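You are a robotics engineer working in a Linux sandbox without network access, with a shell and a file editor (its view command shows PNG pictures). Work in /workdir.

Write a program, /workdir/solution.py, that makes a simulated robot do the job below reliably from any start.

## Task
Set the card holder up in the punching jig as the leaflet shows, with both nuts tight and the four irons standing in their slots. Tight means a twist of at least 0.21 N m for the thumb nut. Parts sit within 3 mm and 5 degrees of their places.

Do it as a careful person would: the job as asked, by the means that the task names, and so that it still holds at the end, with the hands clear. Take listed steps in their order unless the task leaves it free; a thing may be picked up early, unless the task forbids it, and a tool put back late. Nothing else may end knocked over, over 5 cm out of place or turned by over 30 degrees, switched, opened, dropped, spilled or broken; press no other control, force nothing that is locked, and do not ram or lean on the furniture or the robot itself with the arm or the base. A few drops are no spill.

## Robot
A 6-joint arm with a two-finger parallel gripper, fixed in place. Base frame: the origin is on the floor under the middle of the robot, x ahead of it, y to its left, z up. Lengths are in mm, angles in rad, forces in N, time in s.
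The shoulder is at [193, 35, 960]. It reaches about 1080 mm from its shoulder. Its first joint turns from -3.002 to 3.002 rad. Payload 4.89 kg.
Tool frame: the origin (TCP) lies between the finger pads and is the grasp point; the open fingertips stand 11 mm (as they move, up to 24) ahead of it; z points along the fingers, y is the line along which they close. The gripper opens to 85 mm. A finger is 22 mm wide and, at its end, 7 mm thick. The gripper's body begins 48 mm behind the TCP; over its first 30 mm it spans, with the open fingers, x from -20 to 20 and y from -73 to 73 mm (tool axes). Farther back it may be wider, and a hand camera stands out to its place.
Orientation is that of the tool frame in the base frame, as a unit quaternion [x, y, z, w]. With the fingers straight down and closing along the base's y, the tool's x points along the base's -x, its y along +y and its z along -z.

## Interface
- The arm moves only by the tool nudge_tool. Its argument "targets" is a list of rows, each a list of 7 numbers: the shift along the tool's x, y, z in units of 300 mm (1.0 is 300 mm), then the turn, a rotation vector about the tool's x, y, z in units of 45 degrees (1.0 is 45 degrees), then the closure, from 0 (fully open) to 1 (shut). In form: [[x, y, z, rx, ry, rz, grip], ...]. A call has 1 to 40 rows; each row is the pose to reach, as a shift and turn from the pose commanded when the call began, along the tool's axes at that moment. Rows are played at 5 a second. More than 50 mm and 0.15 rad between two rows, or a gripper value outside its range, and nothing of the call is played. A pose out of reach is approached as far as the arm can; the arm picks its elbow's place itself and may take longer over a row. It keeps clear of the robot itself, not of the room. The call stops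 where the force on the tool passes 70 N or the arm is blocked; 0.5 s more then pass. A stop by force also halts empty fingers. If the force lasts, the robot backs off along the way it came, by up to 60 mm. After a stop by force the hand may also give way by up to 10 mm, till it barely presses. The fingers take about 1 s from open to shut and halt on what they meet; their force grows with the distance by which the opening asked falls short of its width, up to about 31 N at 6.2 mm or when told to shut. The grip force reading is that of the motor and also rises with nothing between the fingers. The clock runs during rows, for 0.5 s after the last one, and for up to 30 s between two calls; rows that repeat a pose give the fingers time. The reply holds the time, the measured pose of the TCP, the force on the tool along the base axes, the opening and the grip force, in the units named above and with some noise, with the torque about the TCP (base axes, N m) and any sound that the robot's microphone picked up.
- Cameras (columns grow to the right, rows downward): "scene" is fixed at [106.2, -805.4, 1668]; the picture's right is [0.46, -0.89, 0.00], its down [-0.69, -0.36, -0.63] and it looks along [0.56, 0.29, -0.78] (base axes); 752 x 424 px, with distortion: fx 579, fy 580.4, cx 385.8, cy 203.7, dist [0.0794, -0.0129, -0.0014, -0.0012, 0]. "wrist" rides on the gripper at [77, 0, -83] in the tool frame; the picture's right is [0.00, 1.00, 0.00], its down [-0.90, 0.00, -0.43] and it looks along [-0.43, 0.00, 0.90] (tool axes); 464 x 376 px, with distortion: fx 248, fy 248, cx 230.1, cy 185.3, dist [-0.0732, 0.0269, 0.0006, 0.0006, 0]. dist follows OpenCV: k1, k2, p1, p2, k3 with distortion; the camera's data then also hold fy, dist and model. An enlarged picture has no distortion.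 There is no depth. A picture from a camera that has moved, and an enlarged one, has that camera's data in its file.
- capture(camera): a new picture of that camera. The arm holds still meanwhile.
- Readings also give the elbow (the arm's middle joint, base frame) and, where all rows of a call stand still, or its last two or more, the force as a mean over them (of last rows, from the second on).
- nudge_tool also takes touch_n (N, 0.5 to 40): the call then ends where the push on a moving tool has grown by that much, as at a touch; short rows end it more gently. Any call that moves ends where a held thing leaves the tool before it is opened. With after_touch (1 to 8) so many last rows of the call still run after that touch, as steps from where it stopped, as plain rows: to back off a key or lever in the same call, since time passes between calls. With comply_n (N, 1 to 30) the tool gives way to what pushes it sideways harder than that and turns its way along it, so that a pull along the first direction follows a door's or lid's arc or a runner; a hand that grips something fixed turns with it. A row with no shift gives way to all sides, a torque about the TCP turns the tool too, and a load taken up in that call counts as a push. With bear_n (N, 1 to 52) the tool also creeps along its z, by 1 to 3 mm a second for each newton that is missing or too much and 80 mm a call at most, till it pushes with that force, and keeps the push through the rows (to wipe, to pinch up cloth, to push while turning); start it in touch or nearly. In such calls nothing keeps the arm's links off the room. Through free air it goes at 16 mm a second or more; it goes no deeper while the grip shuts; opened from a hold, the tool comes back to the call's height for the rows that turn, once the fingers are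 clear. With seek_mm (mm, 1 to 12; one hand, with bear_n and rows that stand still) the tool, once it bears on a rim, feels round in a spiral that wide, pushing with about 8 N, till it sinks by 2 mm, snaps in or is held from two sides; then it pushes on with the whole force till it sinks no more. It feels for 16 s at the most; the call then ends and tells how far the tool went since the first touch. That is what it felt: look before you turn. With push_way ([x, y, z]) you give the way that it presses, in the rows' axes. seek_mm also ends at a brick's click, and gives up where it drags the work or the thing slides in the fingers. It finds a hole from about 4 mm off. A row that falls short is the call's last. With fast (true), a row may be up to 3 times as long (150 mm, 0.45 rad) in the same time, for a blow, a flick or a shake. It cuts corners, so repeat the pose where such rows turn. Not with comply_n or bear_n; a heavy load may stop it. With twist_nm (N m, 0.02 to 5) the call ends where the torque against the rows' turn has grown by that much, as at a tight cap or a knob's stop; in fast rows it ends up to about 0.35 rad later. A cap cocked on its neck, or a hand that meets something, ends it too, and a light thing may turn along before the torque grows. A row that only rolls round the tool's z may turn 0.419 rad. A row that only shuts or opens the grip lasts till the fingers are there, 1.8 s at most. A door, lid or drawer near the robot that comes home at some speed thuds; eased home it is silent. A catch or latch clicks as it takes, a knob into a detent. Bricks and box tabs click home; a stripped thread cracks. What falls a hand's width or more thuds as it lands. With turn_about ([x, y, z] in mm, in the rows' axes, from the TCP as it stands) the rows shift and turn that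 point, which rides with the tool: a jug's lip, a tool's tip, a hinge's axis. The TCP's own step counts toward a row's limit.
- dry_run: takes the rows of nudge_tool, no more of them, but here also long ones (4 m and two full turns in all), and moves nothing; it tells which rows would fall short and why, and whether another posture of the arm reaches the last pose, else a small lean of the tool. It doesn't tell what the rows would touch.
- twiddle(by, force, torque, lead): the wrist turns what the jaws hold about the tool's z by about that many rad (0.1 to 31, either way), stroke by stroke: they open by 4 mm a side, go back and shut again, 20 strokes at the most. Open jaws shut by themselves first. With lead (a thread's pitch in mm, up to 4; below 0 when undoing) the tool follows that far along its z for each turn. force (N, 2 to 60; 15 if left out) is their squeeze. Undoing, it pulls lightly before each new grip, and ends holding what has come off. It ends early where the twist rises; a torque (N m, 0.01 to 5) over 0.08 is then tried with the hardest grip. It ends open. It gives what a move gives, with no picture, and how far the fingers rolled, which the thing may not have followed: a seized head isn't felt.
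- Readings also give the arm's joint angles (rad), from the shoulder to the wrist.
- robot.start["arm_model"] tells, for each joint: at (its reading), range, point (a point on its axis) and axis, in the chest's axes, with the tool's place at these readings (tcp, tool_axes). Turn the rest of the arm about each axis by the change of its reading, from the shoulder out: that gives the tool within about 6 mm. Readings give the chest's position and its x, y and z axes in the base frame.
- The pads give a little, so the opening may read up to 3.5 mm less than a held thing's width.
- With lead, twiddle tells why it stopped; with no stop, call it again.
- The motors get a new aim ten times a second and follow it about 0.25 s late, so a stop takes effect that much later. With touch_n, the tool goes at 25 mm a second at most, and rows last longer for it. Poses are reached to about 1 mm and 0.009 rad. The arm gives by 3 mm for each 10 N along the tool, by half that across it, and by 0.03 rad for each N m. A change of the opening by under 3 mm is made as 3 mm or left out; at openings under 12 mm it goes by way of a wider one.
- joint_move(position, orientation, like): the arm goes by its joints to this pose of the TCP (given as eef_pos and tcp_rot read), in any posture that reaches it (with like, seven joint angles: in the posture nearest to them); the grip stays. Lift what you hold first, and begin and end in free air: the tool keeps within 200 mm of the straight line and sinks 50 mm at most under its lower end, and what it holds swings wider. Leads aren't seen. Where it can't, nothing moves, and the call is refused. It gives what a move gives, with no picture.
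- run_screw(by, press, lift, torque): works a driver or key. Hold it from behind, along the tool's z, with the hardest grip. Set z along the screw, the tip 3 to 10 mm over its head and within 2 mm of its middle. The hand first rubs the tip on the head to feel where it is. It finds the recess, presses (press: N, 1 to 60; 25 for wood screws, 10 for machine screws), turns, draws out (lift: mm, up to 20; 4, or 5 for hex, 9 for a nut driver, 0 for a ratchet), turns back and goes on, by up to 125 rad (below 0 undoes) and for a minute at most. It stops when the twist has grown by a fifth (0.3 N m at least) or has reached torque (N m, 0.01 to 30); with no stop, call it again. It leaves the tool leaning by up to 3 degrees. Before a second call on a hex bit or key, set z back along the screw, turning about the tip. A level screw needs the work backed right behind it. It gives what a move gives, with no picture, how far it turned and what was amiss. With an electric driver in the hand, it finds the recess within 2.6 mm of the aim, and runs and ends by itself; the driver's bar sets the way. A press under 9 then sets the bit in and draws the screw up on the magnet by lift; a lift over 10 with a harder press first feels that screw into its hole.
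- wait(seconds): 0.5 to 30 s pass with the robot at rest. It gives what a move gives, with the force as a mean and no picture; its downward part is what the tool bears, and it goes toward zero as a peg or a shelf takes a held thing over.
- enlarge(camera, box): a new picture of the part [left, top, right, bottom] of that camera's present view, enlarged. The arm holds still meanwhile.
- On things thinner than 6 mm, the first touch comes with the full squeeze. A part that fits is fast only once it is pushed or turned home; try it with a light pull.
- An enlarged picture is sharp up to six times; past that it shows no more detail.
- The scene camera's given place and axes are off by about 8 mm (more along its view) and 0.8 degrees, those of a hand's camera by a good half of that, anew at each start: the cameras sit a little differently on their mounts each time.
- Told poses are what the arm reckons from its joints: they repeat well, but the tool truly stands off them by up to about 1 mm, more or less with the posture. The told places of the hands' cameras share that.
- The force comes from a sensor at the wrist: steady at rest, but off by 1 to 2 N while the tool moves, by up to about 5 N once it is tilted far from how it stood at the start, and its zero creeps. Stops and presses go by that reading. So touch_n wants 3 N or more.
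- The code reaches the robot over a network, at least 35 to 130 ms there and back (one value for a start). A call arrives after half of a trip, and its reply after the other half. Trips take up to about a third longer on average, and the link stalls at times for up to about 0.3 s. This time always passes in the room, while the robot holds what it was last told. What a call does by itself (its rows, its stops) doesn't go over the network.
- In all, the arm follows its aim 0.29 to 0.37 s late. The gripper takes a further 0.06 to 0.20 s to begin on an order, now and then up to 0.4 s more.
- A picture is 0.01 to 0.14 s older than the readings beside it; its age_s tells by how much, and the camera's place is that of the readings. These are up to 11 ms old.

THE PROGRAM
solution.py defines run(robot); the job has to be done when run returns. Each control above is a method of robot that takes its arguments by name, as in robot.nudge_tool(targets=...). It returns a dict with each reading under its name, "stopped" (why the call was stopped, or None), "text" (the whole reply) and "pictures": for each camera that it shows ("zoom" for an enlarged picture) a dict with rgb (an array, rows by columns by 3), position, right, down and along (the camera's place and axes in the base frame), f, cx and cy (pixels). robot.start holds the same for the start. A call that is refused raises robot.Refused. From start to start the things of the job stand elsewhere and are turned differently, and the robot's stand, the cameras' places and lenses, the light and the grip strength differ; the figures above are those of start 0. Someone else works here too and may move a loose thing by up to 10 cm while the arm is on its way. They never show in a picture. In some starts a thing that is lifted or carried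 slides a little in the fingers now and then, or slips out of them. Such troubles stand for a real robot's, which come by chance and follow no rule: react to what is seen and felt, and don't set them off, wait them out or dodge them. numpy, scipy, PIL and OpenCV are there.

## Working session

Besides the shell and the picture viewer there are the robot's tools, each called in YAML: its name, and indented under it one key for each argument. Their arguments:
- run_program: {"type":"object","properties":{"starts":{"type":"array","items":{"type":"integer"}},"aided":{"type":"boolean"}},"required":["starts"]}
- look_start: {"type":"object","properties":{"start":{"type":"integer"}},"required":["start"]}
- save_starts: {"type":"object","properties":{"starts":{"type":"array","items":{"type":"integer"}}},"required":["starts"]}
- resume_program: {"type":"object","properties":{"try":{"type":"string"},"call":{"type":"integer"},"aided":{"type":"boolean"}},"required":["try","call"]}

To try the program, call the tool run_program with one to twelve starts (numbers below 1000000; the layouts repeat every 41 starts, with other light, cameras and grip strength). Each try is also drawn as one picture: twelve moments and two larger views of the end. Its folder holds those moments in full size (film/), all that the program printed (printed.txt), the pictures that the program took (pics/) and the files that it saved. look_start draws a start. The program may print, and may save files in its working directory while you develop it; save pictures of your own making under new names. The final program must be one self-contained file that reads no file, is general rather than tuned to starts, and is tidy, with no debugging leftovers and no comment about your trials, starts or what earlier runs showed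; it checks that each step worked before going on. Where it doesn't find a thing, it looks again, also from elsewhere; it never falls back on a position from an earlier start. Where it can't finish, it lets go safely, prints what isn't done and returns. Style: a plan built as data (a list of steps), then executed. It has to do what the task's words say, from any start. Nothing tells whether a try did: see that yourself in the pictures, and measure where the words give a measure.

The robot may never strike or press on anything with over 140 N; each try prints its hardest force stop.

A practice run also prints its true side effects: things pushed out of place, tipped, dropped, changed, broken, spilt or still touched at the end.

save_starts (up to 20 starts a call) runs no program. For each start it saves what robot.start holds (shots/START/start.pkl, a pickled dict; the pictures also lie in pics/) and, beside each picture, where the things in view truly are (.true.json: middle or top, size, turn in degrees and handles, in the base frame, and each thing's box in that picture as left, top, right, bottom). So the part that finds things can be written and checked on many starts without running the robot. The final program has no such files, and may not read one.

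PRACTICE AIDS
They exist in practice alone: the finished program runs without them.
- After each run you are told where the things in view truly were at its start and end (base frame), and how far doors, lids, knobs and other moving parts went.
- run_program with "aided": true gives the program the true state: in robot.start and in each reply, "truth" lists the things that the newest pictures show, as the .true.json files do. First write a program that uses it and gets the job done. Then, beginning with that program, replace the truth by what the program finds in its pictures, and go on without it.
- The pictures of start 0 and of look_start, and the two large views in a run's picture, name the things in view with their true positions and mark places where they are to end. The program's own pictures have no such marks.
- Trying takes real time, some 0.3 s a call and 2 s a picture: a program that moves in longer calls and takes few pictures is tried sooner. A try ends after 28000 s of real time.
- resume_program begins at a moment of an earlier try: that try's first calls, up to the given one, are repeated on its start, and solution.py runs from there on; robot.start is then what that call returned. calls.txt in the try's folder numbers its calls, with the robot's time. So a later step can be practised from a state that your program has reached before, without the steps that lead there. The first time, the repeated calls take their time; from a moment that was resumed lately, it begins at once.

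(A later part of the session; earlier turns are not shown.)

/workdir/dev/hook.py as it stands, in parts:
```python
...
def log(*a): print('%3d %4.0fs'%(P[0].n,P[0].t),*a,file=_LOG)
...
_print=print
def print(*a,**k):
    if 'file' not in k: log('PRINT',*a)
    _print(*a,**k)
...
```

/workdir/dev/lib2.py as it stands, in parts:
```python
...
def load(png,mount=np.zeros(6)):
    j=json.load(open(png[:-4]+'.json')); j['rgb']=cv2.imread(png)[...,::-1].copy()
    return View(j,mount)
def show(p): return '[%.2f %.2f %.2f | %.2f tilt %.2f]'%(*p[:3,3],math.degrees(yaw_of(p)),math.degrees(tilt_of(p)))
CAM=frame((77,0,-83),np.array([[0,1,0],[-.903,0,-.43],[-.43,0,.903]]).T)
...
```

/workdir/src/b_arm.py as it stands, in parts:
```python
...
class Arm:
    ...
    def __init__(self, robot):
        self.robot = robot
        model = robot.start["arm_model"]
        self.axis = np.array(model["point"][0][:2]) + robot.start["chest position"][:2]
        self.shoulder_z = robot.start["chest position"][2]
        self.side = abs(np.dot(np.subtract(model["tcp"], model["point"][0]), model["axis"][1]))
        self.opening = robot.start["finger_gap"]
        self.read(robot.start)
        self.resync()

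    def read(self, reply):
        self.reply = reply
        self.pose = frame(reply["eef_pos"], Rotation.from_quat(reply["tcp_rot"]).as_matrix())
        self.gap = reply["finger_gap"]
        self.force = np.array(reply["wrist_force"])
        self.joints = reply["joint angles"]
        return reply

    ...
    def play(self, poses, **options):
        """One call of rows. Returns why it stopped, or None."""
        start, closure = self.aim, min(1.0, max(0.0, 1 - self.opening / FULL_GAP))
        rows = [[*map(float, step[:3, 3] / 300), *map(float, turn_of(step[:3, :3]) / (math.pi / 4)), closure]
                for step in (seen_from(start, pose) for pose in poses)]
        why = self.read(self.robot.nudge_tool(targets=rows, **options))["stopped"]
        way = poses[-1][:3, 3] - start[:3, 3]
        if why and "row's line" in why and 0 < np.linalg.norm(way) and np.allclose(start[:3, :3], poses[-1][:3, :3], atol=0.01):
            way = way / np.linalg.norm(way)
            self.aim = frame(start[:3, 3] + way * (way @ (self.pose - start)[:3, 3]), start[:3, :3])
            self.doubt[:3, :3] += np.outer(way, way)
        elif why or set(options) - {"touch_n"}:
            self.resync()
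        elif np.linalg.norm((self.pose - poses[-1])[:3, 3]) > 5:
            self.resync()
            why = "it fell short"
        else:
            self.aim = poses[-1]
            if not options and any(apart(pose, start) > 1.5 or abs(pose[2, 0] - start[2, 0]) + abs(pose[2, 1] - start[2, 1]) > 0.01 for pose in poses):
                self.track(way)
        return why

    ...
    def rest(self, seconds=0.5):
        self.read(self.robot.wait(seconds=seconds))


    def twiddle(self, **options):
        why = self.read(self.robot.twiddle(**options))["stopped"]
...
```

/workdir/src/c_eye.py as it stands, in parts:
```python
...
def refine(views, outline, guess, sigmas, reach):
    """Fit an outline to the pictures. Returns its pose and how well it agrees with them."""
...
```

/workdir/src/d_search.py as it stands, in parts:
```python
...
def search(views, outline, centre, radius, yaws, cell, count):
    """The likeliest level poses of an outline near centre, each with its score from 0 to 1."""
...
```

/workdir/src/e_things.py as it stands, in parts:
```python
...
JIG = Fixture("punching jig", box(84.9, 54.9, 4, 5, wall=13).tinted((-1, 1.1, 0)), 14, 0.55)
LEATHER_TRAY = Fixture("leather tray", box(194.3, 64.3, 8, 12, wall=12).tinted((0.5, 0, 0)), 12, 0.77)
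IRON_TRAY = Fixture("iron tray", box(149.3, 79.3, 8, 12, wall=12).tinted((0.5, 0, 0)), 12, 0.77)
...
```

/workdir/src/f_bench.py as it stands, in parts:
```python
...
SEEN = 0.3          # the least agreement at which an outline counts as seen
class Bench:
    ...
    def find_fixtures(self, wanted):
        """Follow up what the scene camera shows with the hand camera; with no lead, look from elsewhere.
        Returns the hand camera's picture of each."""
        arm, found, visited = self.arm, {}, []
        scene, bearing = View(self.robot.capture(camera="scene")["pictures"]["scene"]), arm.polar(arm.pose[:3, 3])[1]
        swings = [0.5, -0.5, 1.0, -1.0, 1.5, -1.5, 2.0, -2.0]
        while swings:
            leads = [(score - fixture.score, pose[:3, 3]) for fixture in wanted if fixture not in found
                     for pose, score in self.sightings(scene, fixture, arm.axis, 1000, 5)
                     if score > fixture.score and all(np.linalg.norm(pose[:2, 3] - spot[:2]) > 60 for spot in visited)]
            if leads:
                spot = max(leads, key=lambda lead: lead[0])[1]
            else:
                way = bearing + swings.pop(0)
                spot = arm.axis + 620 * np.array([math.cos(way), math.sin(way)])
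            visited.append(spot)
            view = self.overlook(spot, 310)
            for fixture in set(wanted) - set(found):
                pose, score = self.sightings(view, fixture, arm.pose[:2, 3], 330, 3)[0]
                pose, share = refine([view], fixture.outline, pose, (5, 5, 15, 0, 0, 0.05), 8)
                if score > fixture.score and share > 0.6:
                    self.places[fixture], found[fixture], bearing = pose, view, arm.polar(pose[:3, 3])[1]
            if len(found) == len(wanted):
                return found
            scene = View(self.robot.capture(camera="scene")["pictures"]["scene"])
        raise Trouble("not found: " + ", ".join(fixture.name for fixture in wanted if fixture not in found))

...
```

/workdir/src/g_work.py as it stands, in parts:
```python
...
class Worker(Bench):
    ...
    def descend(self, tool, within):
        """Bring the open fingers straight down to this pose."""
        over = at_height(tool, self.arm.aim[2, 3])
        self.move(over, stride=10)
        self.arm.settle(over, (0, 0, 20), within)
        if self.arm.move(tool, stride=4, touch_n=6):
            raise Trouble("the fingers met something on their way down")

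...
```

```bash
cd /workdir && cat src/g_work.py; cat dev/hook.py dev/mk.py dev/lib2.py
```

```text
# ---------------------------------------------------------------- the work

class Worker(Bench):
    """The steps of the plan."""

    def tool_for(self, kind, pose, yaw, lean=0.0):
        """Where the tool stands to hold an upright part, with the hand turned and leaning so."""
        grip = kind.grip
        return tool_at(carry(pose, (0, grip.offset, -grip.depth / 2)), yaw, lean) @ level(0, 0, grip.depth / 2 - tip_reach(grip.width))

    def unease(self, tool, gap, tops, sweep=(0,)):
        """Small for a pose with room round the hand and with the wrist near its middle."""
        tools = [tool @ level(0, 0, 0, turn) for turn in sweep]
        room = min(self.clearance(each, gap, tops) for each in tools)
        return 100 * (not self.arm.reaches(raised(tool, 70))) + 0.5 * max(0, 16 - room) + 0.2 * max(abs(self.arm.wrist_turn(each)) for each in tools) ** 2

    def landing(self, step, hold):
        """The easiest pose of the tool that puts a part, held so, on its seat. Returns its unease too."""
        seat, sweep = self.places[JIG] @ step.seat, (-1.2, 0, 1.2) if step.kind is NUT else (0,)
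        tops = np.concatenate([self.leaflet] + [carry(part.pose, part.kind.top()) for part in self.loose])
        seats = [seat @ level(0, 0, 0, turn) for turn in np.arange(0, 6, step.kind.period or math.pi)]
        return min(((self.unease(each @ np.linalg.inv(hold), step.kind.grip.release, tops, sweep), each) for each in seats), key=lambda pair: pair[0])

    def best_grasp(self, part, step):
        kind, tops = part.kind, self.obstacles(but=part)

        def unease(tool):
            hold = seen_from(tool, part.pose if kind.period else level(*part.pose[:3, 3], heading(tool)))
            return self.unease(tool, kind.grip.opening, tops) + self.landing(step, hold)[0] + 0.1 * abs(wrap(heading(tool) - heading(self.arm.aim)))

        grasps = []
        for lean in (0, 0.12, 0.24, 0.36, 0.48):
            tools = [self.tool_for(kind, part.pose, yaw_of(part.pose) + kind.grip.turn + turn, lean)
                     for turn in np.arange(0, 6.2, math.pi if kind.period else math.pi / 12)]
            grasps += [(unease(tool) + 12 * lean, tool) for tool in tools if self.arm.reaches(raised(tool, 70))]
            if any(cost < 5 for cost, _ in grasps):
                break
        if not grasps:
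            raise Trouble(f"the {kind.name} is out of reach")
        return min(grasps, key=lambda grasp: grasp[0])[1]

    def approach(self, part, step):
        """Hover over the part and see it. Returns the tool's pose for the grasp."""
        kind = part.kind
        for _ in range(5):
            tool = self.best_grasp(part, step)
            self.arm.opening = kind.grip.opening
            hover = raised(tool, kind.grip.depth + 32)
            self.travel(hover)
            if self.arm.aim[2, 3] > hover[2, 3] + 1 and self.clearance(hover, kind.grip.opening, self.obstacles(but=part)) > 8:
                self.move(hover, stride=8, touch_n=5)
            view = self.look(carry(part.pose, kind.outline.points), 8)
            pose, share = locate([view], kind.outline, part.pose, (3, 3, 0.4, 0, 0, 0.04 if kind.period else 0), 14, 0.2 if kind.period else 0)
            if share < 0.45:
                self.hunt(part)
                continue
            was, part.pose = part.pose, pose
            if apart(pose, was) < 8:
                return pose @ seen_from(was, tool)
        raise Trouble(f"the {kind.name} does not stay in sight")

    def descend(self, tool, within):
        """Bring the open fingers straight down to this pose."""
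        over = at_height(tool, self.arm.aim[2, 3])
        self.move(over, stride=10)
        self.arm.settle(over, (0, 0, 20), within)
        if self.arm.move(tool, stride=4, touch_n=6):
            raise Trouble("the fingers met something on their way down")

    def grips(self, kind):
        return abs(self.arm.gap - kind.grip.width + 1) < 3.2

    def take(self, step):
        arm, kind, grip = self.arm, step.kind, step.kind.grip
        part = next(part for part in self.loose if part.kind is kind)
        tool = self.approach(part, step)
        self.descend(tool, 0.6)
        arm.fingers(max(0.0, grip.width - grip.squeeze))
        if not self.grips(kind):
            raise Trouble(f"the fingers missed the {kind.name}")
        self.loose.remove(part)
        self.held = part
        self.hold = seen_from(arm.pose, part.pose if kind.period else level(*part.pose[:3, 3], heading(arm.pose)))
        self.move(raised(arm.aim, 32), stride=10)

    def see_held(self):
        """Measure how the part sits in the fingers."""
        kind, guess = self.held.kind, self.arm.pose @ self.hold
        outline = kind.front or kind.outline
        views = [self.look(carry(guess, outline.points), 6)]
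        tilt = 0.004 if kind is WASHER else 0.03
        pose, share = locate(views, outline, guess, (2, 1, 0.15, tilt / 3, tilt, 0.03 if kind.period and not kind.front else 0), 0, 0)
        if not self.grips(kind) or share < 0.15:
            raise Trouble(f"the {kind.name} is not in the fingers as it should be")
        self.hold = seen_from(self.arm.pose, pose)

    def lead_in(self, step):
        """How far over its seat a part first meets its guides."""
        return step.kind.guide + step.kind.height - step.seat[2, 3]

    def bring(self, step):
        """Hold the part just over its guides. Returns the tool's pose that puts it on its seat."""
        arm, lead = self.arm, self.lead_in(step)

        def goal():
            seat, pose = self.landing(step, self.hold)[1], arm.pose @ self.hold
            if tilt_of(pose) < 0.02:
                foot = carry(pose, (0, 0, -step.kind.height))
                pose = level(*(foot + step.kind.height * UP), yaw_of(pose))
            return seat @ np.linalg.inv(pose) @ arm.pose

        for _ in range(4):
            self.travel(raised(goal(), lead + 10))
            if self.follow_jig() < 4 and apart(arm.pose, goal()) < 8:
                break
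        else:
            raise Trouble("the jig does not stay in its place")
        if arm.aim[2, 3] > goal()[2, 3] + lead + 25:
            self.see_held()
            self.move(at_height(goal(), arm.aim[2, 3]), stride=10)
            self.move(raised(goal(), lead + 12), stride=5, touch_n=5)
            self.follow_jig()
        self.see_held()
        return goal()

    def insert(self, step, goal, push):
        """Lower the part onto its guides and down them. Returns how far over its seat it came to rest."""
        arm = self.arm
        mouth = raised(goal, self.lead_in(step) + 4)
        self.move(at_height(goal, max(arm.aim[2, 3], mouth[2, 3])), stride=10)
        if not arm.move(mouth, stride=2.5, touch_n=4):
            arm.settle(mouth, carry(self.hold, (0, 0, -step.kind.height)), 0.22)
            arm.move(raised(goal, -2.5), stride=1.5, touch_n=push)
        if not self.grips(step.kind):
            raise Trouble(f"the {step.kind.name} has left the fingers")
        return arm.pose[2, 3] - goal[2, 3]

    def seat(self, step):
        """Fetch the part, unless it is in hand, and put it on its seat. The fingers still hold it."""
        if not self.held:
            self.take(step)
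        for push in (5, 7, 9, 11):
            short = self.insert(step, self.bring(step), push)
            if short < step.kind.slack:
                return
            self.move(raised(self.arm.aim, max(0, self.lead_in(step) - short) + 8), stride=5)
        raise Trouble(f"the {step.kind.name} does not go onto its seat")

    def let_go(self):
        arm, part = self.arm, self.held
        part.pose = arm.pose @ self.hold
        arm.fingers(part.kind.grip.release)
        self.held = None
        self.loose.insert(0, part)
        return part

    def confirm(self, step, part):
        """Lift the open hand off the part and see that it sits in its place."""
        arm, kind = self.arm, step.kind
        self.move(raised(arm.aim, kind.grip.depth + 32), stride=15)
        self.follow_jig()
        seat = self.places[JIG] @ step.seat
        view = self.look(carry(seat, kind.outline.points), 8)
        pose, share = locate([view], kind.outline, seat, (3, 3, 0.6, 0, 0, 0.03 if kind.period else 0), 10, 0)
        off = seen_from(seat, pose)
        if share < SEEN or apart(pose, seat) > (8 if kind.front and kind.period else 2) or abs(yaw_of(off)) > (0.2 if kind.front else 0.05):
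            raise Trouble(f"the {kind.name} does not sit in its place")
        self.loose.remove(part)
        self.seated.append(step)

    def lay(self, step):
        self.seat(step)
        self.confirm(step, self.let_go())

    # -------- the nuts

    def reach_nut(self, step, rise):
        """Put the open fingers round a nut that stands about so far over its seat. Returns how far it does."""
        arm = self.arm
        arm.opening = NUT.grip.opening
        seat = raised(self.landing(step, seen_from(self.tool_for(NUT, step.seat, yaw_of(step.seat)), step.seat))[1], rise)
        tool = self.tool_for(NUT, seat, yaw_of(seat))
        if apart(arm.aim, tool) > 3:
            self.travel(raised(tool, 30))
        else:
            self.move(raised(arm.aim, 30), raised(tool, 30), stride=15)
        was = self.places[JIG]
        if self.follow_jig() > 8:
            raise Trouble("the jig has moved")
        seat = self.places[JIG] @ seen_from(was, seat)
        pose, share = refine([self.look(carry(seat, NUT.outline.points), 8)], NUT.outline, seat, (0.3, 0.3, 4, 0, 0, 0), 3)
        if share < SEEN:
            raise Trouble("the nut is not on its stud")
        self.descend(self.tool_for(NUT, at_height(seat, pose[2, 3]), yaw_of(seat)), 0.35)
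        return rise + pose[2, 3] - seat[2, 3]

    def run_down(self, step, rise):
        """Turn the nut between the fingers down its stud until it is tight."""
        for _ in range(8):
            why = self.arm.twiddle(by=5 * math.pi, force=15, torque=TIGHT, lead=THREAD_PITCH)
            if why and "torque" in why:
                return
            rise = self.reach_nut(step, max(0.0, rise - 2.5 * THREAD_PITCH))
        raise Trouble("the nut does not come tight")

    def screw_on(self, step):
        self.seat(replace(step, seat=raised(step.seat, NUT_RUN)))
        part = self.let_go()
        self.loose.remove(part)
        self.run_down(step, self.reach_nut(step, NUT_RUN - 2.5))
        self.loose.insert(0, part)
        self.confirm(step, part)

    def tighten(self, step):
        """Twist the nut until it answers with the full torque."""
        arm = self.arm
        for _ in range(4):
            if self.reach_nut(step, 0.0) > 2:
                raise Trouble("the nut stands too high")
            arm.fingers(0)
            why = arm.play([arm.aim @ level(0, 0, 0, 0.02 * k) for k in range(1, 31)], twist_nm=TIGHT)
            arm.fingers(NUT.grip.opening)
            if why and "torque" in why:
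                return self.move(raised(arm.aim, 30), stride=15)
        raise Trouble("the nut does not come tight")

    # -------- the plan

    def recover(self):
        """Get the hand free after a step went wrong."""
        arm = self.arm
        if self.held and not self.grips(self.held.kind):
            self.let_go()
        if not self.held and arm.opening < arm.gap + 1:
            arm.fingers(min(FULL_GAP, arm.gap + 8))
        arm.move(raised(arm.aim, 40), stride=10)

    def perform(self, step):
        action = {"lay": self.lay, "stand": self.lay, "screw on": self.screw_on, "tighten": self.tighten}[step.action]
        for _ in range(TRIES):
            try:
                return action(step)
            except Trouble as trouble:
                print(f"{step}: {trouble}")
                self.recover()
        raise Trouble(f"could not {step}")

    def withdraw(self):
        arm = self.arm
        arm.move(at_height(arm.aim, max(arm.aim[2, 3], min(self.table + 250, arm.ceiling(arm.aim)))), stride=20)


TRIES = 3


def run(robot):
    worker, steps = Worker(robot), list(PLAN)
    try:
        worker.survey()
        while steps:
            worker.perform(steps[0])
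            steps.pop(0)
    except Trouble as trouble:
        print(f"Stopped: {trouble}. Not done: " + "; ".join(map(str, steps)))
    worker.withdraw()


# ================= dev hook
import pickle, time, sys
_LOG=open('log.txt','w',buffering=1)
def show(p): return '[%.1f %.1f %.1f y%.1f t%.1f]'%(*p[:3,3],math.degrees(yaw_of(p)),math.degrees(tilt_of(p)))
class Proxy:
    def __init__(s,r): s.r=r; s.start=r.start; s.Refused=r.Refused; s.n=0; s.truth={}; s.t=0; s.pic=0
    def __getattr__(s,name):
        def call(**k):
            rep=getattr(s.r,name)(**k); s.n+=1; s.t=rep.get('time',s.t)
            why=rep.get('stopped')
            if why and "row's line" not in why: log('   STOP',name,why[:150])
            snd=[l for l in rep['text'].split('\n') if 'sound' in l.lower() or 'heard' in l.lower() or 'microphone' in l.lower()]
            if snd: log('   SOUND',snd[0][:120])
            if rep.get('truth'):
                s.last=rep['truth']
                for t in rep['truth']:
                    same=s.truth.setdefault(t['name'],[]); c=np.array(t['centre'])
                    if not any(np.linalg.norm(c-o)<2.5 for o in same):
                        if len(same)>=(2 if any(w in t['name'] for w in('washer','nut','stitching')) else 1) and name in('enlarge','capture') and not(W[0] and W[0].held and W[0].held.kind.name==t['name']): log('   TRUTH',t['name'],t['centre'],t['yaw'],t.get('tilt'))
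                        same.append(c)
            return rep
        return call
P=[None]; W=[None]
def log(*a): print('%3d %4.0fs'%(P[0].n,P[0].t),*a,file=_LOG)
def true_near(name,pose,h):
    c=carry(pose,(0,0,-h/2)); L=[t for t in getattr(P[0],'last',[]) if t['name']==name]
    if not L: return ''
    t=min(L,key=lambda t:np.linalg.norm(c-t['centre']))
    return 'T%s y%.0f t%s'%(np.round(np.r_[t['centre'][:2]-c[:2],t['foot_top_z'][0]-c[2]+h/2],1),wrap(t['yaw']-math.degrees(yaw_of(pose)),180),t.get('tilt'))
def wrapm(cls,name,after):
    f=getattr(cls,name)
    def g(s,*a,**k):
        pre=None if getattr(s,'hold',None) is None else s.hold.copy()
        r=f(s,*a,**k); after(s,a,r,pre); return r
    setattr(cls,name,g)
_refine=refine; _locate=locate; LAST=[0]
def locate(*a):
    r=_locate(*a); LAST[0]=r[1]; LAST.append(r[0]); ARGS[0]=a; return r
ARGS=[0]
def wide():
    v,o,g,sg=ARGS[0][:4]; p,sh=_refine(v,o,g,(4,1,4,.02,.1,sg[5]),3); return 'wide'+show(seen_from(g,p))+'%.2f'%sh
_settle=Arm.settle
def settle(s,g,pt,w):
    n=P[0].n; _settle(s,g,pt,w)
    if w<.3: log('  settle',P[0].n-n,np.round((carry(s.pose,pt)-carry(g,pt))[:2],2))
Arm.settle=settle
wrapm(Bench,'find_fixtures',lambda s,a,r,p:log('fixtures',*[show(x) for x in s.places.values()]))
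wrapm(Bench,'survey',lambda s,a,r,p:log('survey',np.round(s.mount*[1,1,1,1e3,1e3,1e3],1),*[f.name[:4]+show(x) for f,x in s.places.items()],true_near(JIG.name,s.places[JIG],14)))
wrapm(Bench,'follow_jig',lambda s,a,r,p:log(' jig moved %.1f share %.2f'%(r,LAST[0])) if r>.7 or LAST[0]<.35 else None)
wrapm(Worker,'approach',lambda s,a,r,p:log(' found',show(a[0].pose),'%.2f'%LAST[0],true_near(a[0].kind.name,a[0].pose,a[0].kind.height),'wrist %.1f lean %.2f'%(s.arm.wrist_turn(r),math.acos(min(1,-r[2,2])))))
wrapm(Worker,'see_held',lambda s,a,r,p:log(' held',show(seen_from(p,s.hold)),'%.2f'%LAST[0],wide(),'gap',s.arm.gap,true_near(s.held.kind.name,s.arm.pose@s.hold,s.held.kind.height)))
wrapm(Worker,'insert',lambda s,a,r,p:log(' insert short %.1f'%r,np.round((s.arm.pose-a[1])[:2,3],1),s.arm.force))
wrapm(Worker,'confirm',lambda s,a,r,p:log(' placed',show(seen_from(s.places[JIG]@a[0].seat,LAST[-1])),'%.2f'%LAST[0]))
wrapm(Worker,'reach_nut',lambda s,a,r,p:log(' nut rise %.1f (thought %.1f)'%(r,a[1]),'wrist %.1f'%s.arm.joints[6]))
_perform=Worker.perform
def perform(s,step):
    KI={k:i for i,k in enumerate(KINDS)}
    st=dict(mount=s.mount,table=s.table,places={f.name:p for f,p in s.places.items()},leaflet=s.leaflet,loose=[(KI[p.kind],p.pose) for p in s.loose],seated=[PLAN.index(x) for x in s.seated],step=PLAN.index(step),call=P[0].n,model=P[0].start['arm_model'],lens={**P[0].start['pictures']['wrist'],'rgb':None},lens_tool=s.lens_tool,opening=s.arm.opening)
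    pickle.dump(st,open('state%d.pkl'%PLAN.index(step),'wb'))
    log('STEP',PLAN.index(step),step,'(real %.0fs)'%(time.time()-T0)); return _perform(s,step)
Worker.perform=perform
_print=print
def print(*a,**k):
    if 'file' not in k: log('PRINT',*a)
    _print(*a,**k)
_run=run; _init=Bench.__init__; T0=time.time()
RESUME=None
def init(s,robot):
    W[0]=s
    if RESUME:
        st=pickle.loads(RESUME); robot.start['arm_model']=st['model']; robot.start['pictures']={'wrist':{**st['lens'],'rgb':np.zeros((376,464,3),np.uint8)}}
    _init(s,robot)
    if RESUME:
        s.mount,s.table,s.leaflet,s.lens_tool=st['mount'],st['table'],st['leaflet'],st['lens_tool']; s.arm.opening=st['opening']
        s.places={f:st['places'][f.name] for f in (JIG,LEATHER_TRAY,IRON_TRAY)}; s.loose=[Part(KINDS[i],p) for i,p in st['loose']]; s.seated=[PLAN[i] for i in st['seated']]
        P[0].n=st['call']; s.survey=lambda:None; FIRST[0]=st['step']
Bench.__init__=init
FIRST=[0]; ONLY=None
_perform2=Worker.perform
def perform2(s,step):
    i=PLAN.index(step)
    if i<FIRST[0] or (ONLY is not None and i not in ONLY): return
    return _perform2(s,step)
Worker.perform=perform2
def run(robot):
    P[0]=Proxy(robot); _run(P[0]); log('END real %.0fs'%(time.time()-T0))
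"""mk.py [final] [resume=DIR:STEP] [only=python-expr] [extra=file]"""
import sys,glob,pickle
o=dict(a.split('=',1) if '=' in a else (a,1) for a in sys.argv[1:])
s=''.join(open(f).read() for f in sorted(glob.glob('/workdir/src/[a-z]_*.py')))
if 'final' not in o:
    s+=open('/workdir/dev/hook.py').read()
    if 'resume' in o:
        d,k=o['resume'].split(':'); b=open(f'/workdir/runs/{d}/state{k}.pkl','rb').read(); s+='RESUME=%r\n'%b; print('resume at call',pickle.loads(b)['call'])
    if 'only' in o: s+='ONLY=%s\n'%o['only']
    if 'extra' in o: s+=open(o['extra']).read()
open('/workdir/solution.py','w').write(s); compile(s,'solution.py','exec')
import pickle,json,glob,time,sys,os
sys.path.insert(0,'/workdir/dev'); from mont import mont
exec(''.join(open(f).read() for f in sorted(glob.glob('/workdir/src/[a-z]_*.py'))))
def load(png,mount=np.zeros(6)):
    j=json.load(open(png[:-4]+'.json')); j['rgb']=cv2.imread(png)[...,::-1].copy()
    return View(j,mount)
def show(p): return '[%.2f %.2f %.2f | %.2f tilt %.2f]'%(*p[:3,3],math.degrees(yaw_of(p)),math.degrees(tilt_of(p)))
CAM=frame((77,0,-83),np.array([[0,1,0],[-.903,0,-.43],[-.43,0,.903]]).T)
def draw(v,outl,pose,im=None,col=(0,255,0)):
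    if im is None: im=np.ascontiguousarray(v.rgb[...,::-1]).astype(np.uint8)
    for p in v.project(carry(pose,visible_points(v,outl,pose))): cv2.circle(im,(int(p[0]*16),int(p[1]*16)),12,col,-1,cv2.LINE_AA,4)
    return im
```

```bash
cd /workdir && ls runs/018_start3 runs/018_start3/film runs/018_start3/pics | head -100; cat runs/018_start3/calls.txt | cut -c1-160; cat runs/018_start3/log.txt; echo; cat runs/018_start8/log.txt; nproc; free -g
```

```text
runs/018_start3:
calls.txt
film
film.png
log.txt
pics
printed.txt
solution.py

runs/018_start3/film:
00_0s.png
01_6s.png
02_9s.png
03_19s.png
04_25s.png
05_32s.png
06_37s.png
07_46s.png
08_57s.png
09_65s.png
10_70s.png
11_78s.png

runs/018_start3/pics:
000_scene.json
000_scene.png
000_wrist.json
000_wrist.png
001_scene.json
001_scene.png
006_zoom.json
006_zoom.png
007_scene.json
007_scene.png
010_zoom.json
010_zoom.png
011_scene.json
011_scene.png
015_zoom.json
015_zoom.png
016_scene.json
016_scene.png
019_zoom.json
019_zoom.png
020_scene.json
020_scene.png
024_zoom.json
024_zoom.png
025_scene.json
025_scene.png
030_zoom.json
030_zoom.png
031_scene.json
031_scene.png
036_zoom.json
036_zoom.png
037_scene.json
037_scene.png
044_zoom.json
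044_zoom.png
045_scene.json
045_scene.png
1 0.1 s capture
2 6.1 s nudge_tool
3 7.4 s nudge_tool
4 8.5 s nudge_tool
5 8.5 s enlarge
6 9.1 s capture
7 12.5 s nudge_tool
8 13.6 s nudge_tool
9 13.6 s enlarge
10 14.0 s capture
11 19.3 s nudge_tool
12 20.3 s nudge_tool
13 20.4 s enlarge
14 20.8 s capture
15 23.2 s nudge_tool
16 24.3 s nudge_tool
17 24.3 s enlarge
18 24.7 s capture
19 30.0 s nudge_tool
20 31.1 s nudge_tool
21 31.2 s enlarge
22 31.5 s capture
23 37.2 s nudge_tool
24 39.3 s nudge_tool
25 40.4 s nudge_tool
26 40.4 s enlarge
27 40.8 s capture
28 46.4 s nudge_tool
29 49.9 s nudge_tool
30 51.0 s nudge_tool
31 51.0 s enlarge
32 51.4 s capture
33 57.1 s nudge_tool
34 62.0 s nudge_tool
35 63.0 s nudge_tool
36 64.1 s nudge_tool
37 64.2 s enlarge
38 64.6 s capture
39 70.2 s nudge_tool
40 75.1 s nudge_tool
41 76.4 s nudge_tool
42 77.5 s nudge_tool
 41   76s PRINT Stopped: the arm stopped: it fell short. Not done: lay the punching pad; lay the tan back panel; lay the brown pocket panel; lay the clear guide plate; lay the left fibre washer; lay the right fibre washer; screw on the left thumb nut; screw on the right thumb nut; tighten the left thumb nut; tighten the right thumb nut; stand the left narrow stitching iron; stand the right narrow stitching iron; stand the left wide stitching iron; stand the right wide stitching iron
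 42   78s END real 61s

 17   23s fixtures [-111.7 636.4 754.4 y169.1 t0.0] [221.3 700.0 752.4 y9.3 t0.0] [482.6 596.8 753.0 y179.7 t0.0]
 41   62s survey [-0.3 -4.5 -9.3 -4.6 -6.4 -2.5] leat[-108.1 630.2 761.8 y-10.9 t0.0] punc[220.8 692.5 763.8 y9.5 t0.0] iron[479.9 590.0 761.8 y-0.2 t0.0] T[0.2 0.5 0.2] y-0 t0
 41   62s STEP 0 lay the punching pad (real 46s)
 45   68s  found [-231.5 653.4 764.9 y-8.9 t0.0] 1.00 T[0.5 1.6 0.1] y-0 t0 wrist -1.2 lean 0.00
 55   85s  held [0.6 -0.2 0.2 y-0.1 t0.1] 0.96 wide[0.6 -0.2 0.3 y-0.1 t0.1]0.94 gap 64.0 T[ 0.7  0.4 -0.7] y0 t0
 63   98s   settle 6 [0.21 0.04]
 64  104s  insert short 0.5 [-0.2  0.2] [ 0.4 -0.5  0.6]
 68  107s  placed [-0.3 0.1 0.1 y0.2 t0.0] 0.93
 68  107s STEP 1 lay the tan back panel (real 82s)
 73  116s  found [-108.4 630.0 765.5 y-12.9 t0.0] 1.00 T[ 0.4  1.  -0.5] y-0 t0 wrist -1.3 lean 0.00
 79  128s    STOP nudge_tool stopped in row 16: the held thing left the tool; the commanded pose is now the measured one
 79  128s PRINT lay the tan back panel: the arm stopped: stopped in row 16: the held thing left the tool; the commanded pose is now the measured one
 85  135s PRINT lay the tan back panel: the tan back panel is not in the fingers as it should be
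 89  139s PRINT lay the tan back panel: the tan back panel is not in the fingers as it should be
 90  141s PRINT Stopped: could not lay the tan back panel. Not done: lay the tan back panel; lay the brown pocket panel; lay the clear guide plate; lay the left fibre washer; lay the right fibre washer; screw on the left thumb nut; screw on the right thumb nut; tighten the left thumb nut; tighten the right thumb nut; stand the left narrow stitching iron; stand the right narrow stitching iron; stand the left wide stitching iron; stand the right wide stitching iron
 91  143s END real 108s
2
               total        used        free      shared  buff/cache   available
Mem:               3           0           3           0           0           3
Swap:              0           0           0
```

View /workdir/start0/pics/000_scene.png

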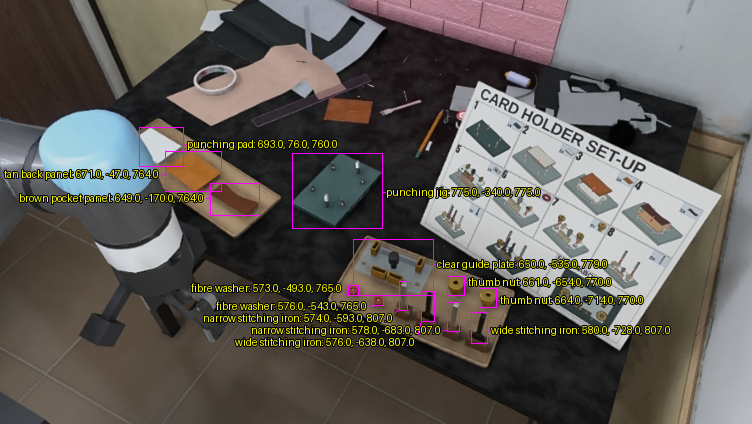

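```bash
cd /workdir && python3 dev/mont.py tmp/m.png 3 0.7 runs/018_start3/pics/001_scene.png runs/018_start3/pics/007_scene.png runs/018_start3/pics/011_scene.png runs/018_start3/pics/006_zoom.png runs/018_start3/pics/010_zoom.png runs/018_start3/pics/015_zoom.png runs/018_start3/pics/019_zoom.png runs/018_start3/pics/024_zoom.png runs/018_start3/pics/030_zoom.png; cat dev/mont.py
```

```text
import sys,cv2,numpy as np
def mont(files,cols,out,scale=1.0,label=True):
    ims=[]
    for f in files:
        im=cv2.imread(f) if isinstance(f,str) else f
        if scale!=1: im=cv2.resize(im,None,fx=scale,fy=scale,interpolation=cv2.INTER_AREA if scale<1 else cv2.INTER_CUBIC)
        if label and isinstance(f,str): cv2.putText(im,f[-34:],(3,12),0,0.4,(0,255,255),1)
        ims.append(im)
    h=max(i.shape[0] for i in ims); w=max(i.shape[1] for i in ims)
    rows=(len(ims)+cols-1)//cols
    M=np.zeros((rows*h,cols*w,3),np.uint8)
    for k,i in enumerate(ims):
        M[k//cols*h:k//cols*h+i.shape[0],k%cols*w:k%cols*w+i.shape[1]]=i
    cv2.imwrite(out,M)
if __name__=='__main__':
    mont(sys.argv[4:],int(sys.argv[2]),sys.argv[1],float(sys.argv[3]))
```

View /workdir/tmp/m.png

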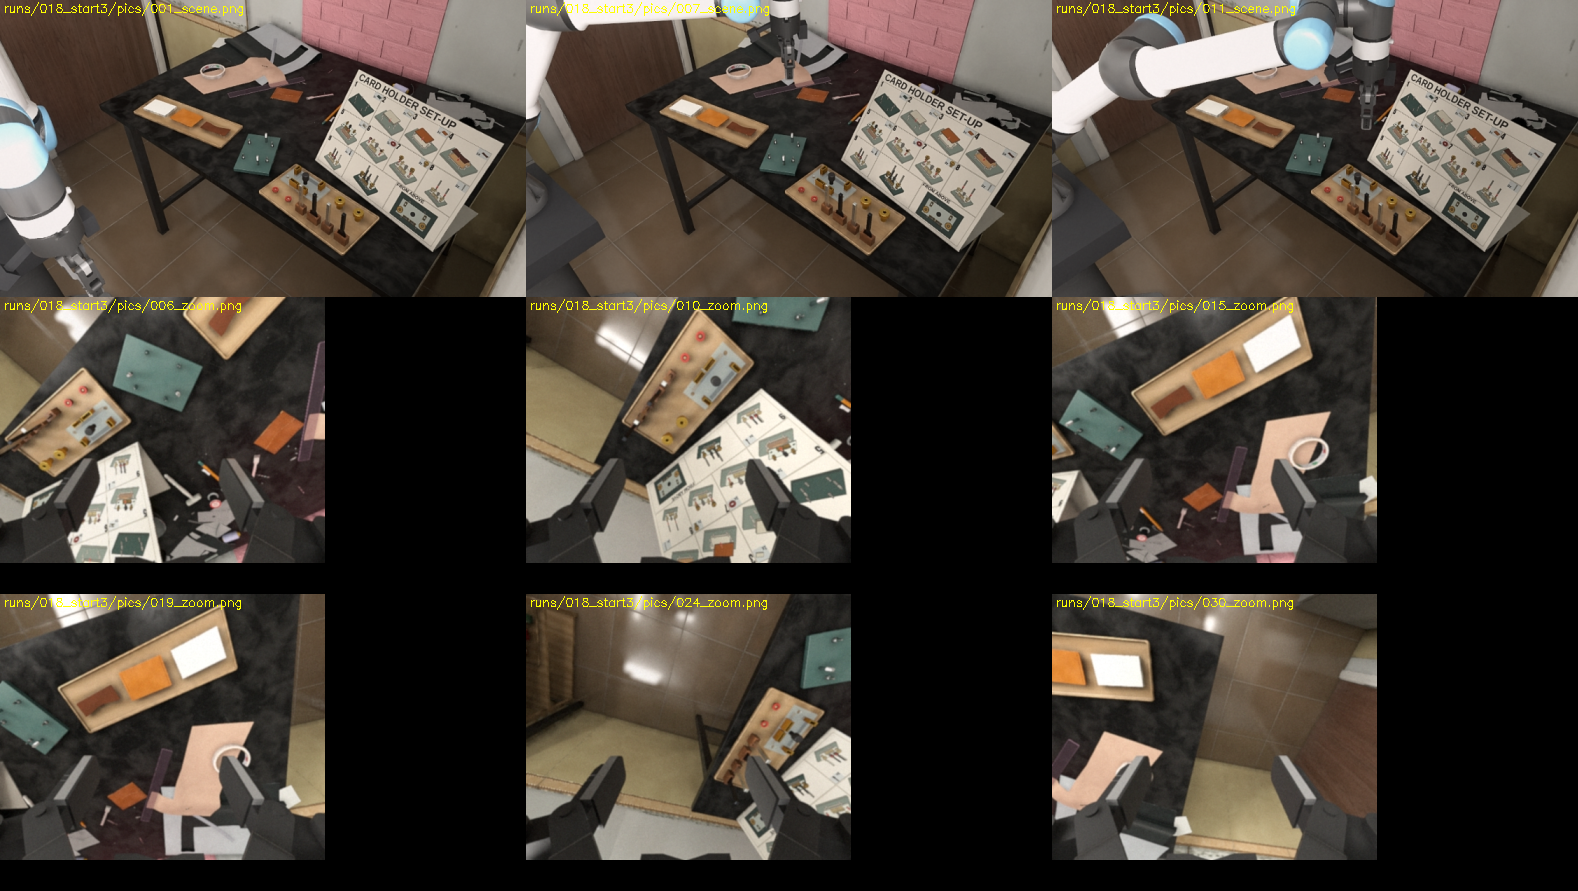

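```bash
cd /workdir && cat > dev/v1.py <<'E'
exec(open('/workdir/dev/lib2.py').read())
for n in ('006','010','015','019'):
    v=load(f'runs/018_start3/pics/{n}_zoom.png')
    tool=v.camera@np.linalg.inv(CAM)
    for f in (JIG,LEATHER_TRAY,IRON_TRAY):
        pose,score=search([v],f.outline,np.array([*tool[:2,3],750+f.height]),330,np.arange(0,math.pi,.04),3,2)[0]
        p,sh=refine([v],f.outline,pose,(5,5,15,0,0,.05),8)
        p2,sh2=refine([v],f.outline,pose,(5,5,15,0.02,0.02,.05),8)
        print(n,f.name,'%.2f'%score,show(p),'%.2f'%sh,show(p2),'%.2f'%sh2)
E
python3 dev/v1.py
```

```text
006 punching jig 0.80 [676.64 -379.63 767.48 | 27.28 tilt 0.00] 1.00 [676.67 -379.61 767.40 | 27.27 tilt 0.22] 1.00
006 leather tray 0.48 [643.33 -611.68 756.85 | 84.85 tilt 0.00] 0.40 [643.18 -611.77 757.97 | 84.92 tilt 0.58] 0.38
006 iron tray 0.80 [622.37 -643.23 770.19 | 84.69 tilt 0.00] 0.57 [622.64 -642.29 770.11 | 84.47 tilt 1.30] 0.86
010 punching jig 0.39 [679.33 -376.08 759.51 | 27.13 tilt 0.00] 0.79 [679.22 -376.34 760.45 | 27.18 tilt 0.50] 0.79
010 leather tray 0.53 [798.51 -724.50 755.02 | 77.68 tilt 0.00] 0.14 [796.95 -725.07 757.44 | 78.03 tilt 1.26] 0.14
010 iron tray 0.90 [622.64 -642.54 768.29 | 84.80 tilt 0.00] 0.59 [622.42 -642.05 767.17 | 84.76 tilt 1.60] 0.79
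015 punching jig 0.60 [677.99 -384.58 770.92 | 26.93 tilt 0.00] 0.50 [677.95 -385.48 767.07 | 25.42 tilt 4.06] 0.92
015 leather tray 0.90 [656.59 -66.87 768.17 | 98.55 tilt 0.00] 0.46 [655.91 -64.38 766.08 | 98.55 tilt 3.00] 0.59
015 iron tray 0.48 [677.62 -107.10 764.32 | 98.53 tilt 0.00] 0.50 [677.67 -107.45 763.95 | 98.52 tilt 0.30] 0.51
019 punching jig 0.35 [699.96 -365.77 744.32 | 117.07 tilt 0.00] 0.35 [698.39 -361.61 751.23 | 116.94 tilt 2.09] 0.35
019 leather tray 0.91 [656.42 -65.77 768.40 | 98.58 tilt 0.00] 0.49 [655.77 -63.90 766.87 | 98.60 tilt 2.94] 0.57
019 iron tray 0.47 [678.10 -115.46 752.26 | 98.54 tilt 0.00] 0.43 [678.01 -114.53 752.96 | 98.56 tilt 0.28] 0.43
```

```bash
cd /workdir && ls runs/018_start8/film runs/018_start8/pics | tr '\n' ' '; python3 dev/mont.py tmp/m.png 2 1 $(ls runs/018_start8/film/*.png | tail -2) $(ls runs/018_start8/pics/*zoom.png | tail -4)
```

```text
runs/018_start8/film: 00_0s.png 01_6s.png 02_13s.png 03_27s.png 04_41s.png 05_53s.png 06_66s.png 07_78s.png 08_90s.png 09_112s.png 10_128s.png 11_143s.png  runs/018_start8/pics: 000_scene.json 000_scene.png 000_wrist.json 000_wrist.png 001_scene.json 001_scene.png 006_zoom.json 006_zoom.png 007_scene.json 007_scene.png 010_zoom.json 010_zoom.png 011_scene.json 011_scene.png 015_zoom.json 015_zoom.png 016_scene.json 016_scene.png 019_zoom.json 019_zoom.png 023_zoom.json 023_zoom.png 026_zoom.json 026_zoom.png 030_zoom.json 030_zoom.png 035_zoom.json 035_zoom.png 039_zoom.json 039_zoom.png 043_zoom.json 043_zoom.png 054_zoom.json 054_zoom.png 066_zoom.json 066_zoom.png 067_zoom.json 067_zoom.png 082_zoom.json 082_zoom.png 083_zoom.json 083_zoom.png 089_zoom.json 089_zoom.png 102_zoom.json 102_zoom.png 103_zoom.json 103_zoom.png 107_zoom.json 107_zoom.png 108_zoom.json 108_zoom.png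 
```

View /workdir/tmp/m.png

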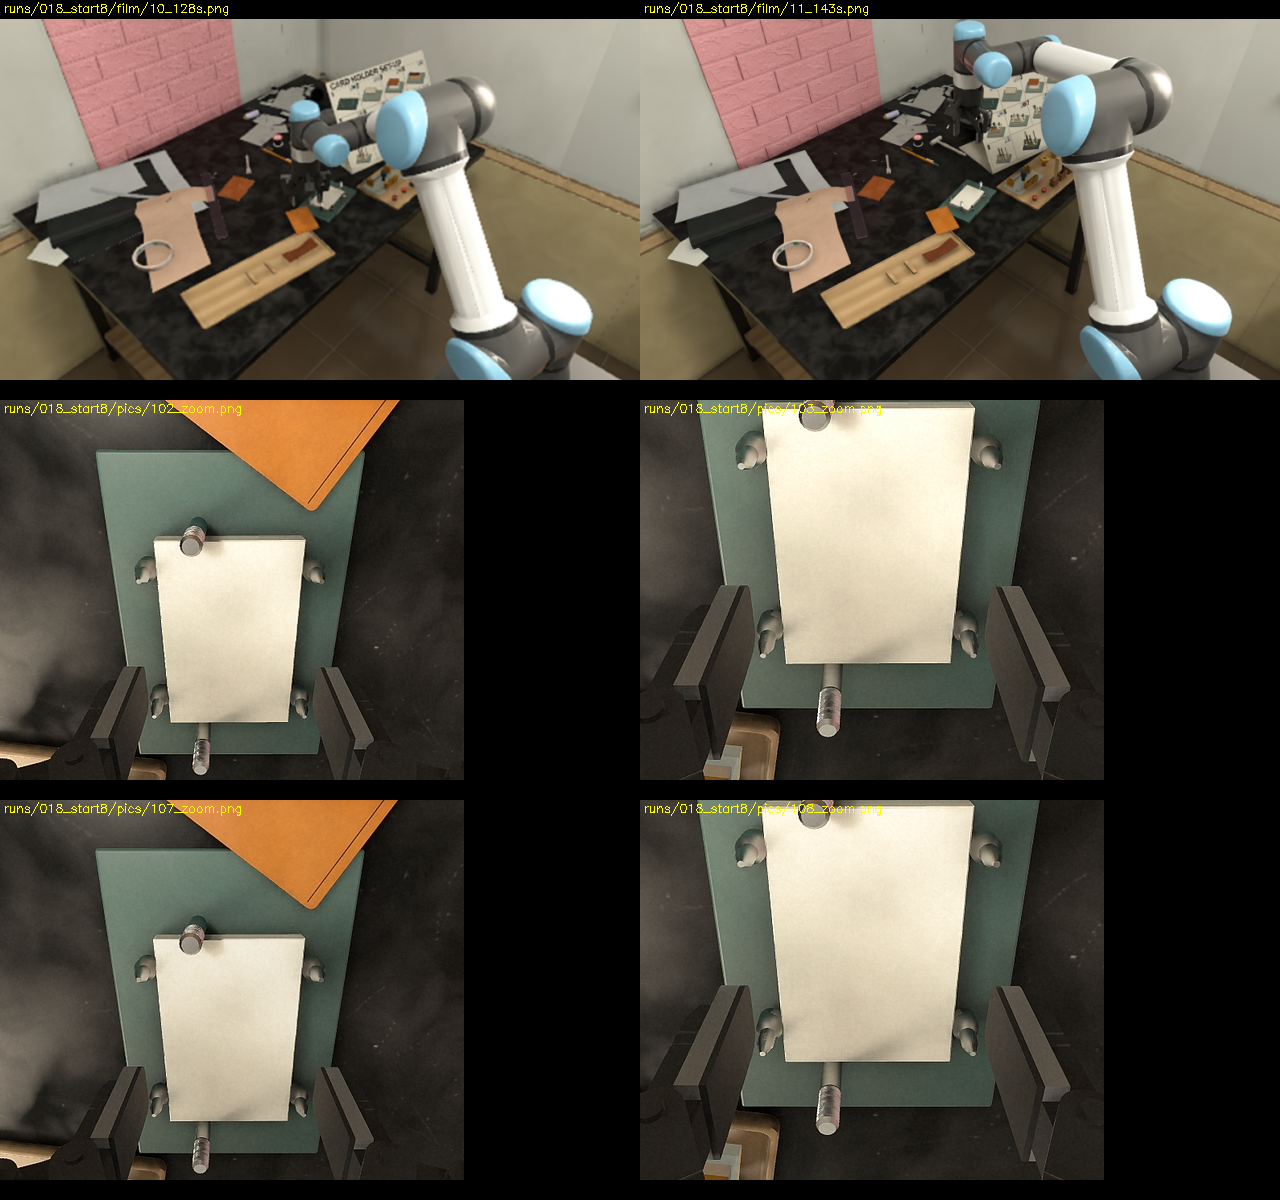

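```bash
cd /workdir && python3 - <<'E'
import re
p='src/f_bench.py'; s=open(p).read()
s=s.replace("if score > fixture.score and share > 0.6:","if score > fixture.score and share > SEEN:")
open(p,'w').write(s)
p='src/g_work.py'; s=open(p).read()
s=s.replace("""        return abs(self.arm.gap - kind.grip.width + 1) < 3.2
""","""        return self.arm.lost_at is None and abs(self.arm.gap - kind.grip.width + 1) < 3.2
""")
s=s.replace("""        self.descend(tool, 0.6)
""","""        self.descend(tool, 0.6)
        arm.lost_at = None
""")
open(p,'w').write(s)
p='src/b_arm.py'; s=open(p).read()
s=s.replace("""        self.opening = robot.start["finger_gap"]
""","""        self.opening = robot.start["finger_gap"]
        self.lost_at = None
""")
s=s.replace("""        way = poses[-1][:3, 3] - start[:3, 3]
""","""        way = poses[-1][:3, 3] - start[:3, 3]
        if why and "left the tool" in why:
            self.lost_at = self.pose
""")
s=s.replace("seconds=seconds))\n\n\n","seconds=seconds))\n\n")
open(p,'w').write(s)
p='dev/hook.py'; s=open(p).read()
s=s.replace("""    _print(*a,**k)
""","""    _print(*([str(a[0])[:150]] if 'file' not in k else a),**k)
""")
s=s.replace("log('PRINT',*a)","log('PRINT',str(a[0])[:150])")
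open(p,'w').write(s)
E
python3 dev/mk.py
```

```text
(no output)
```

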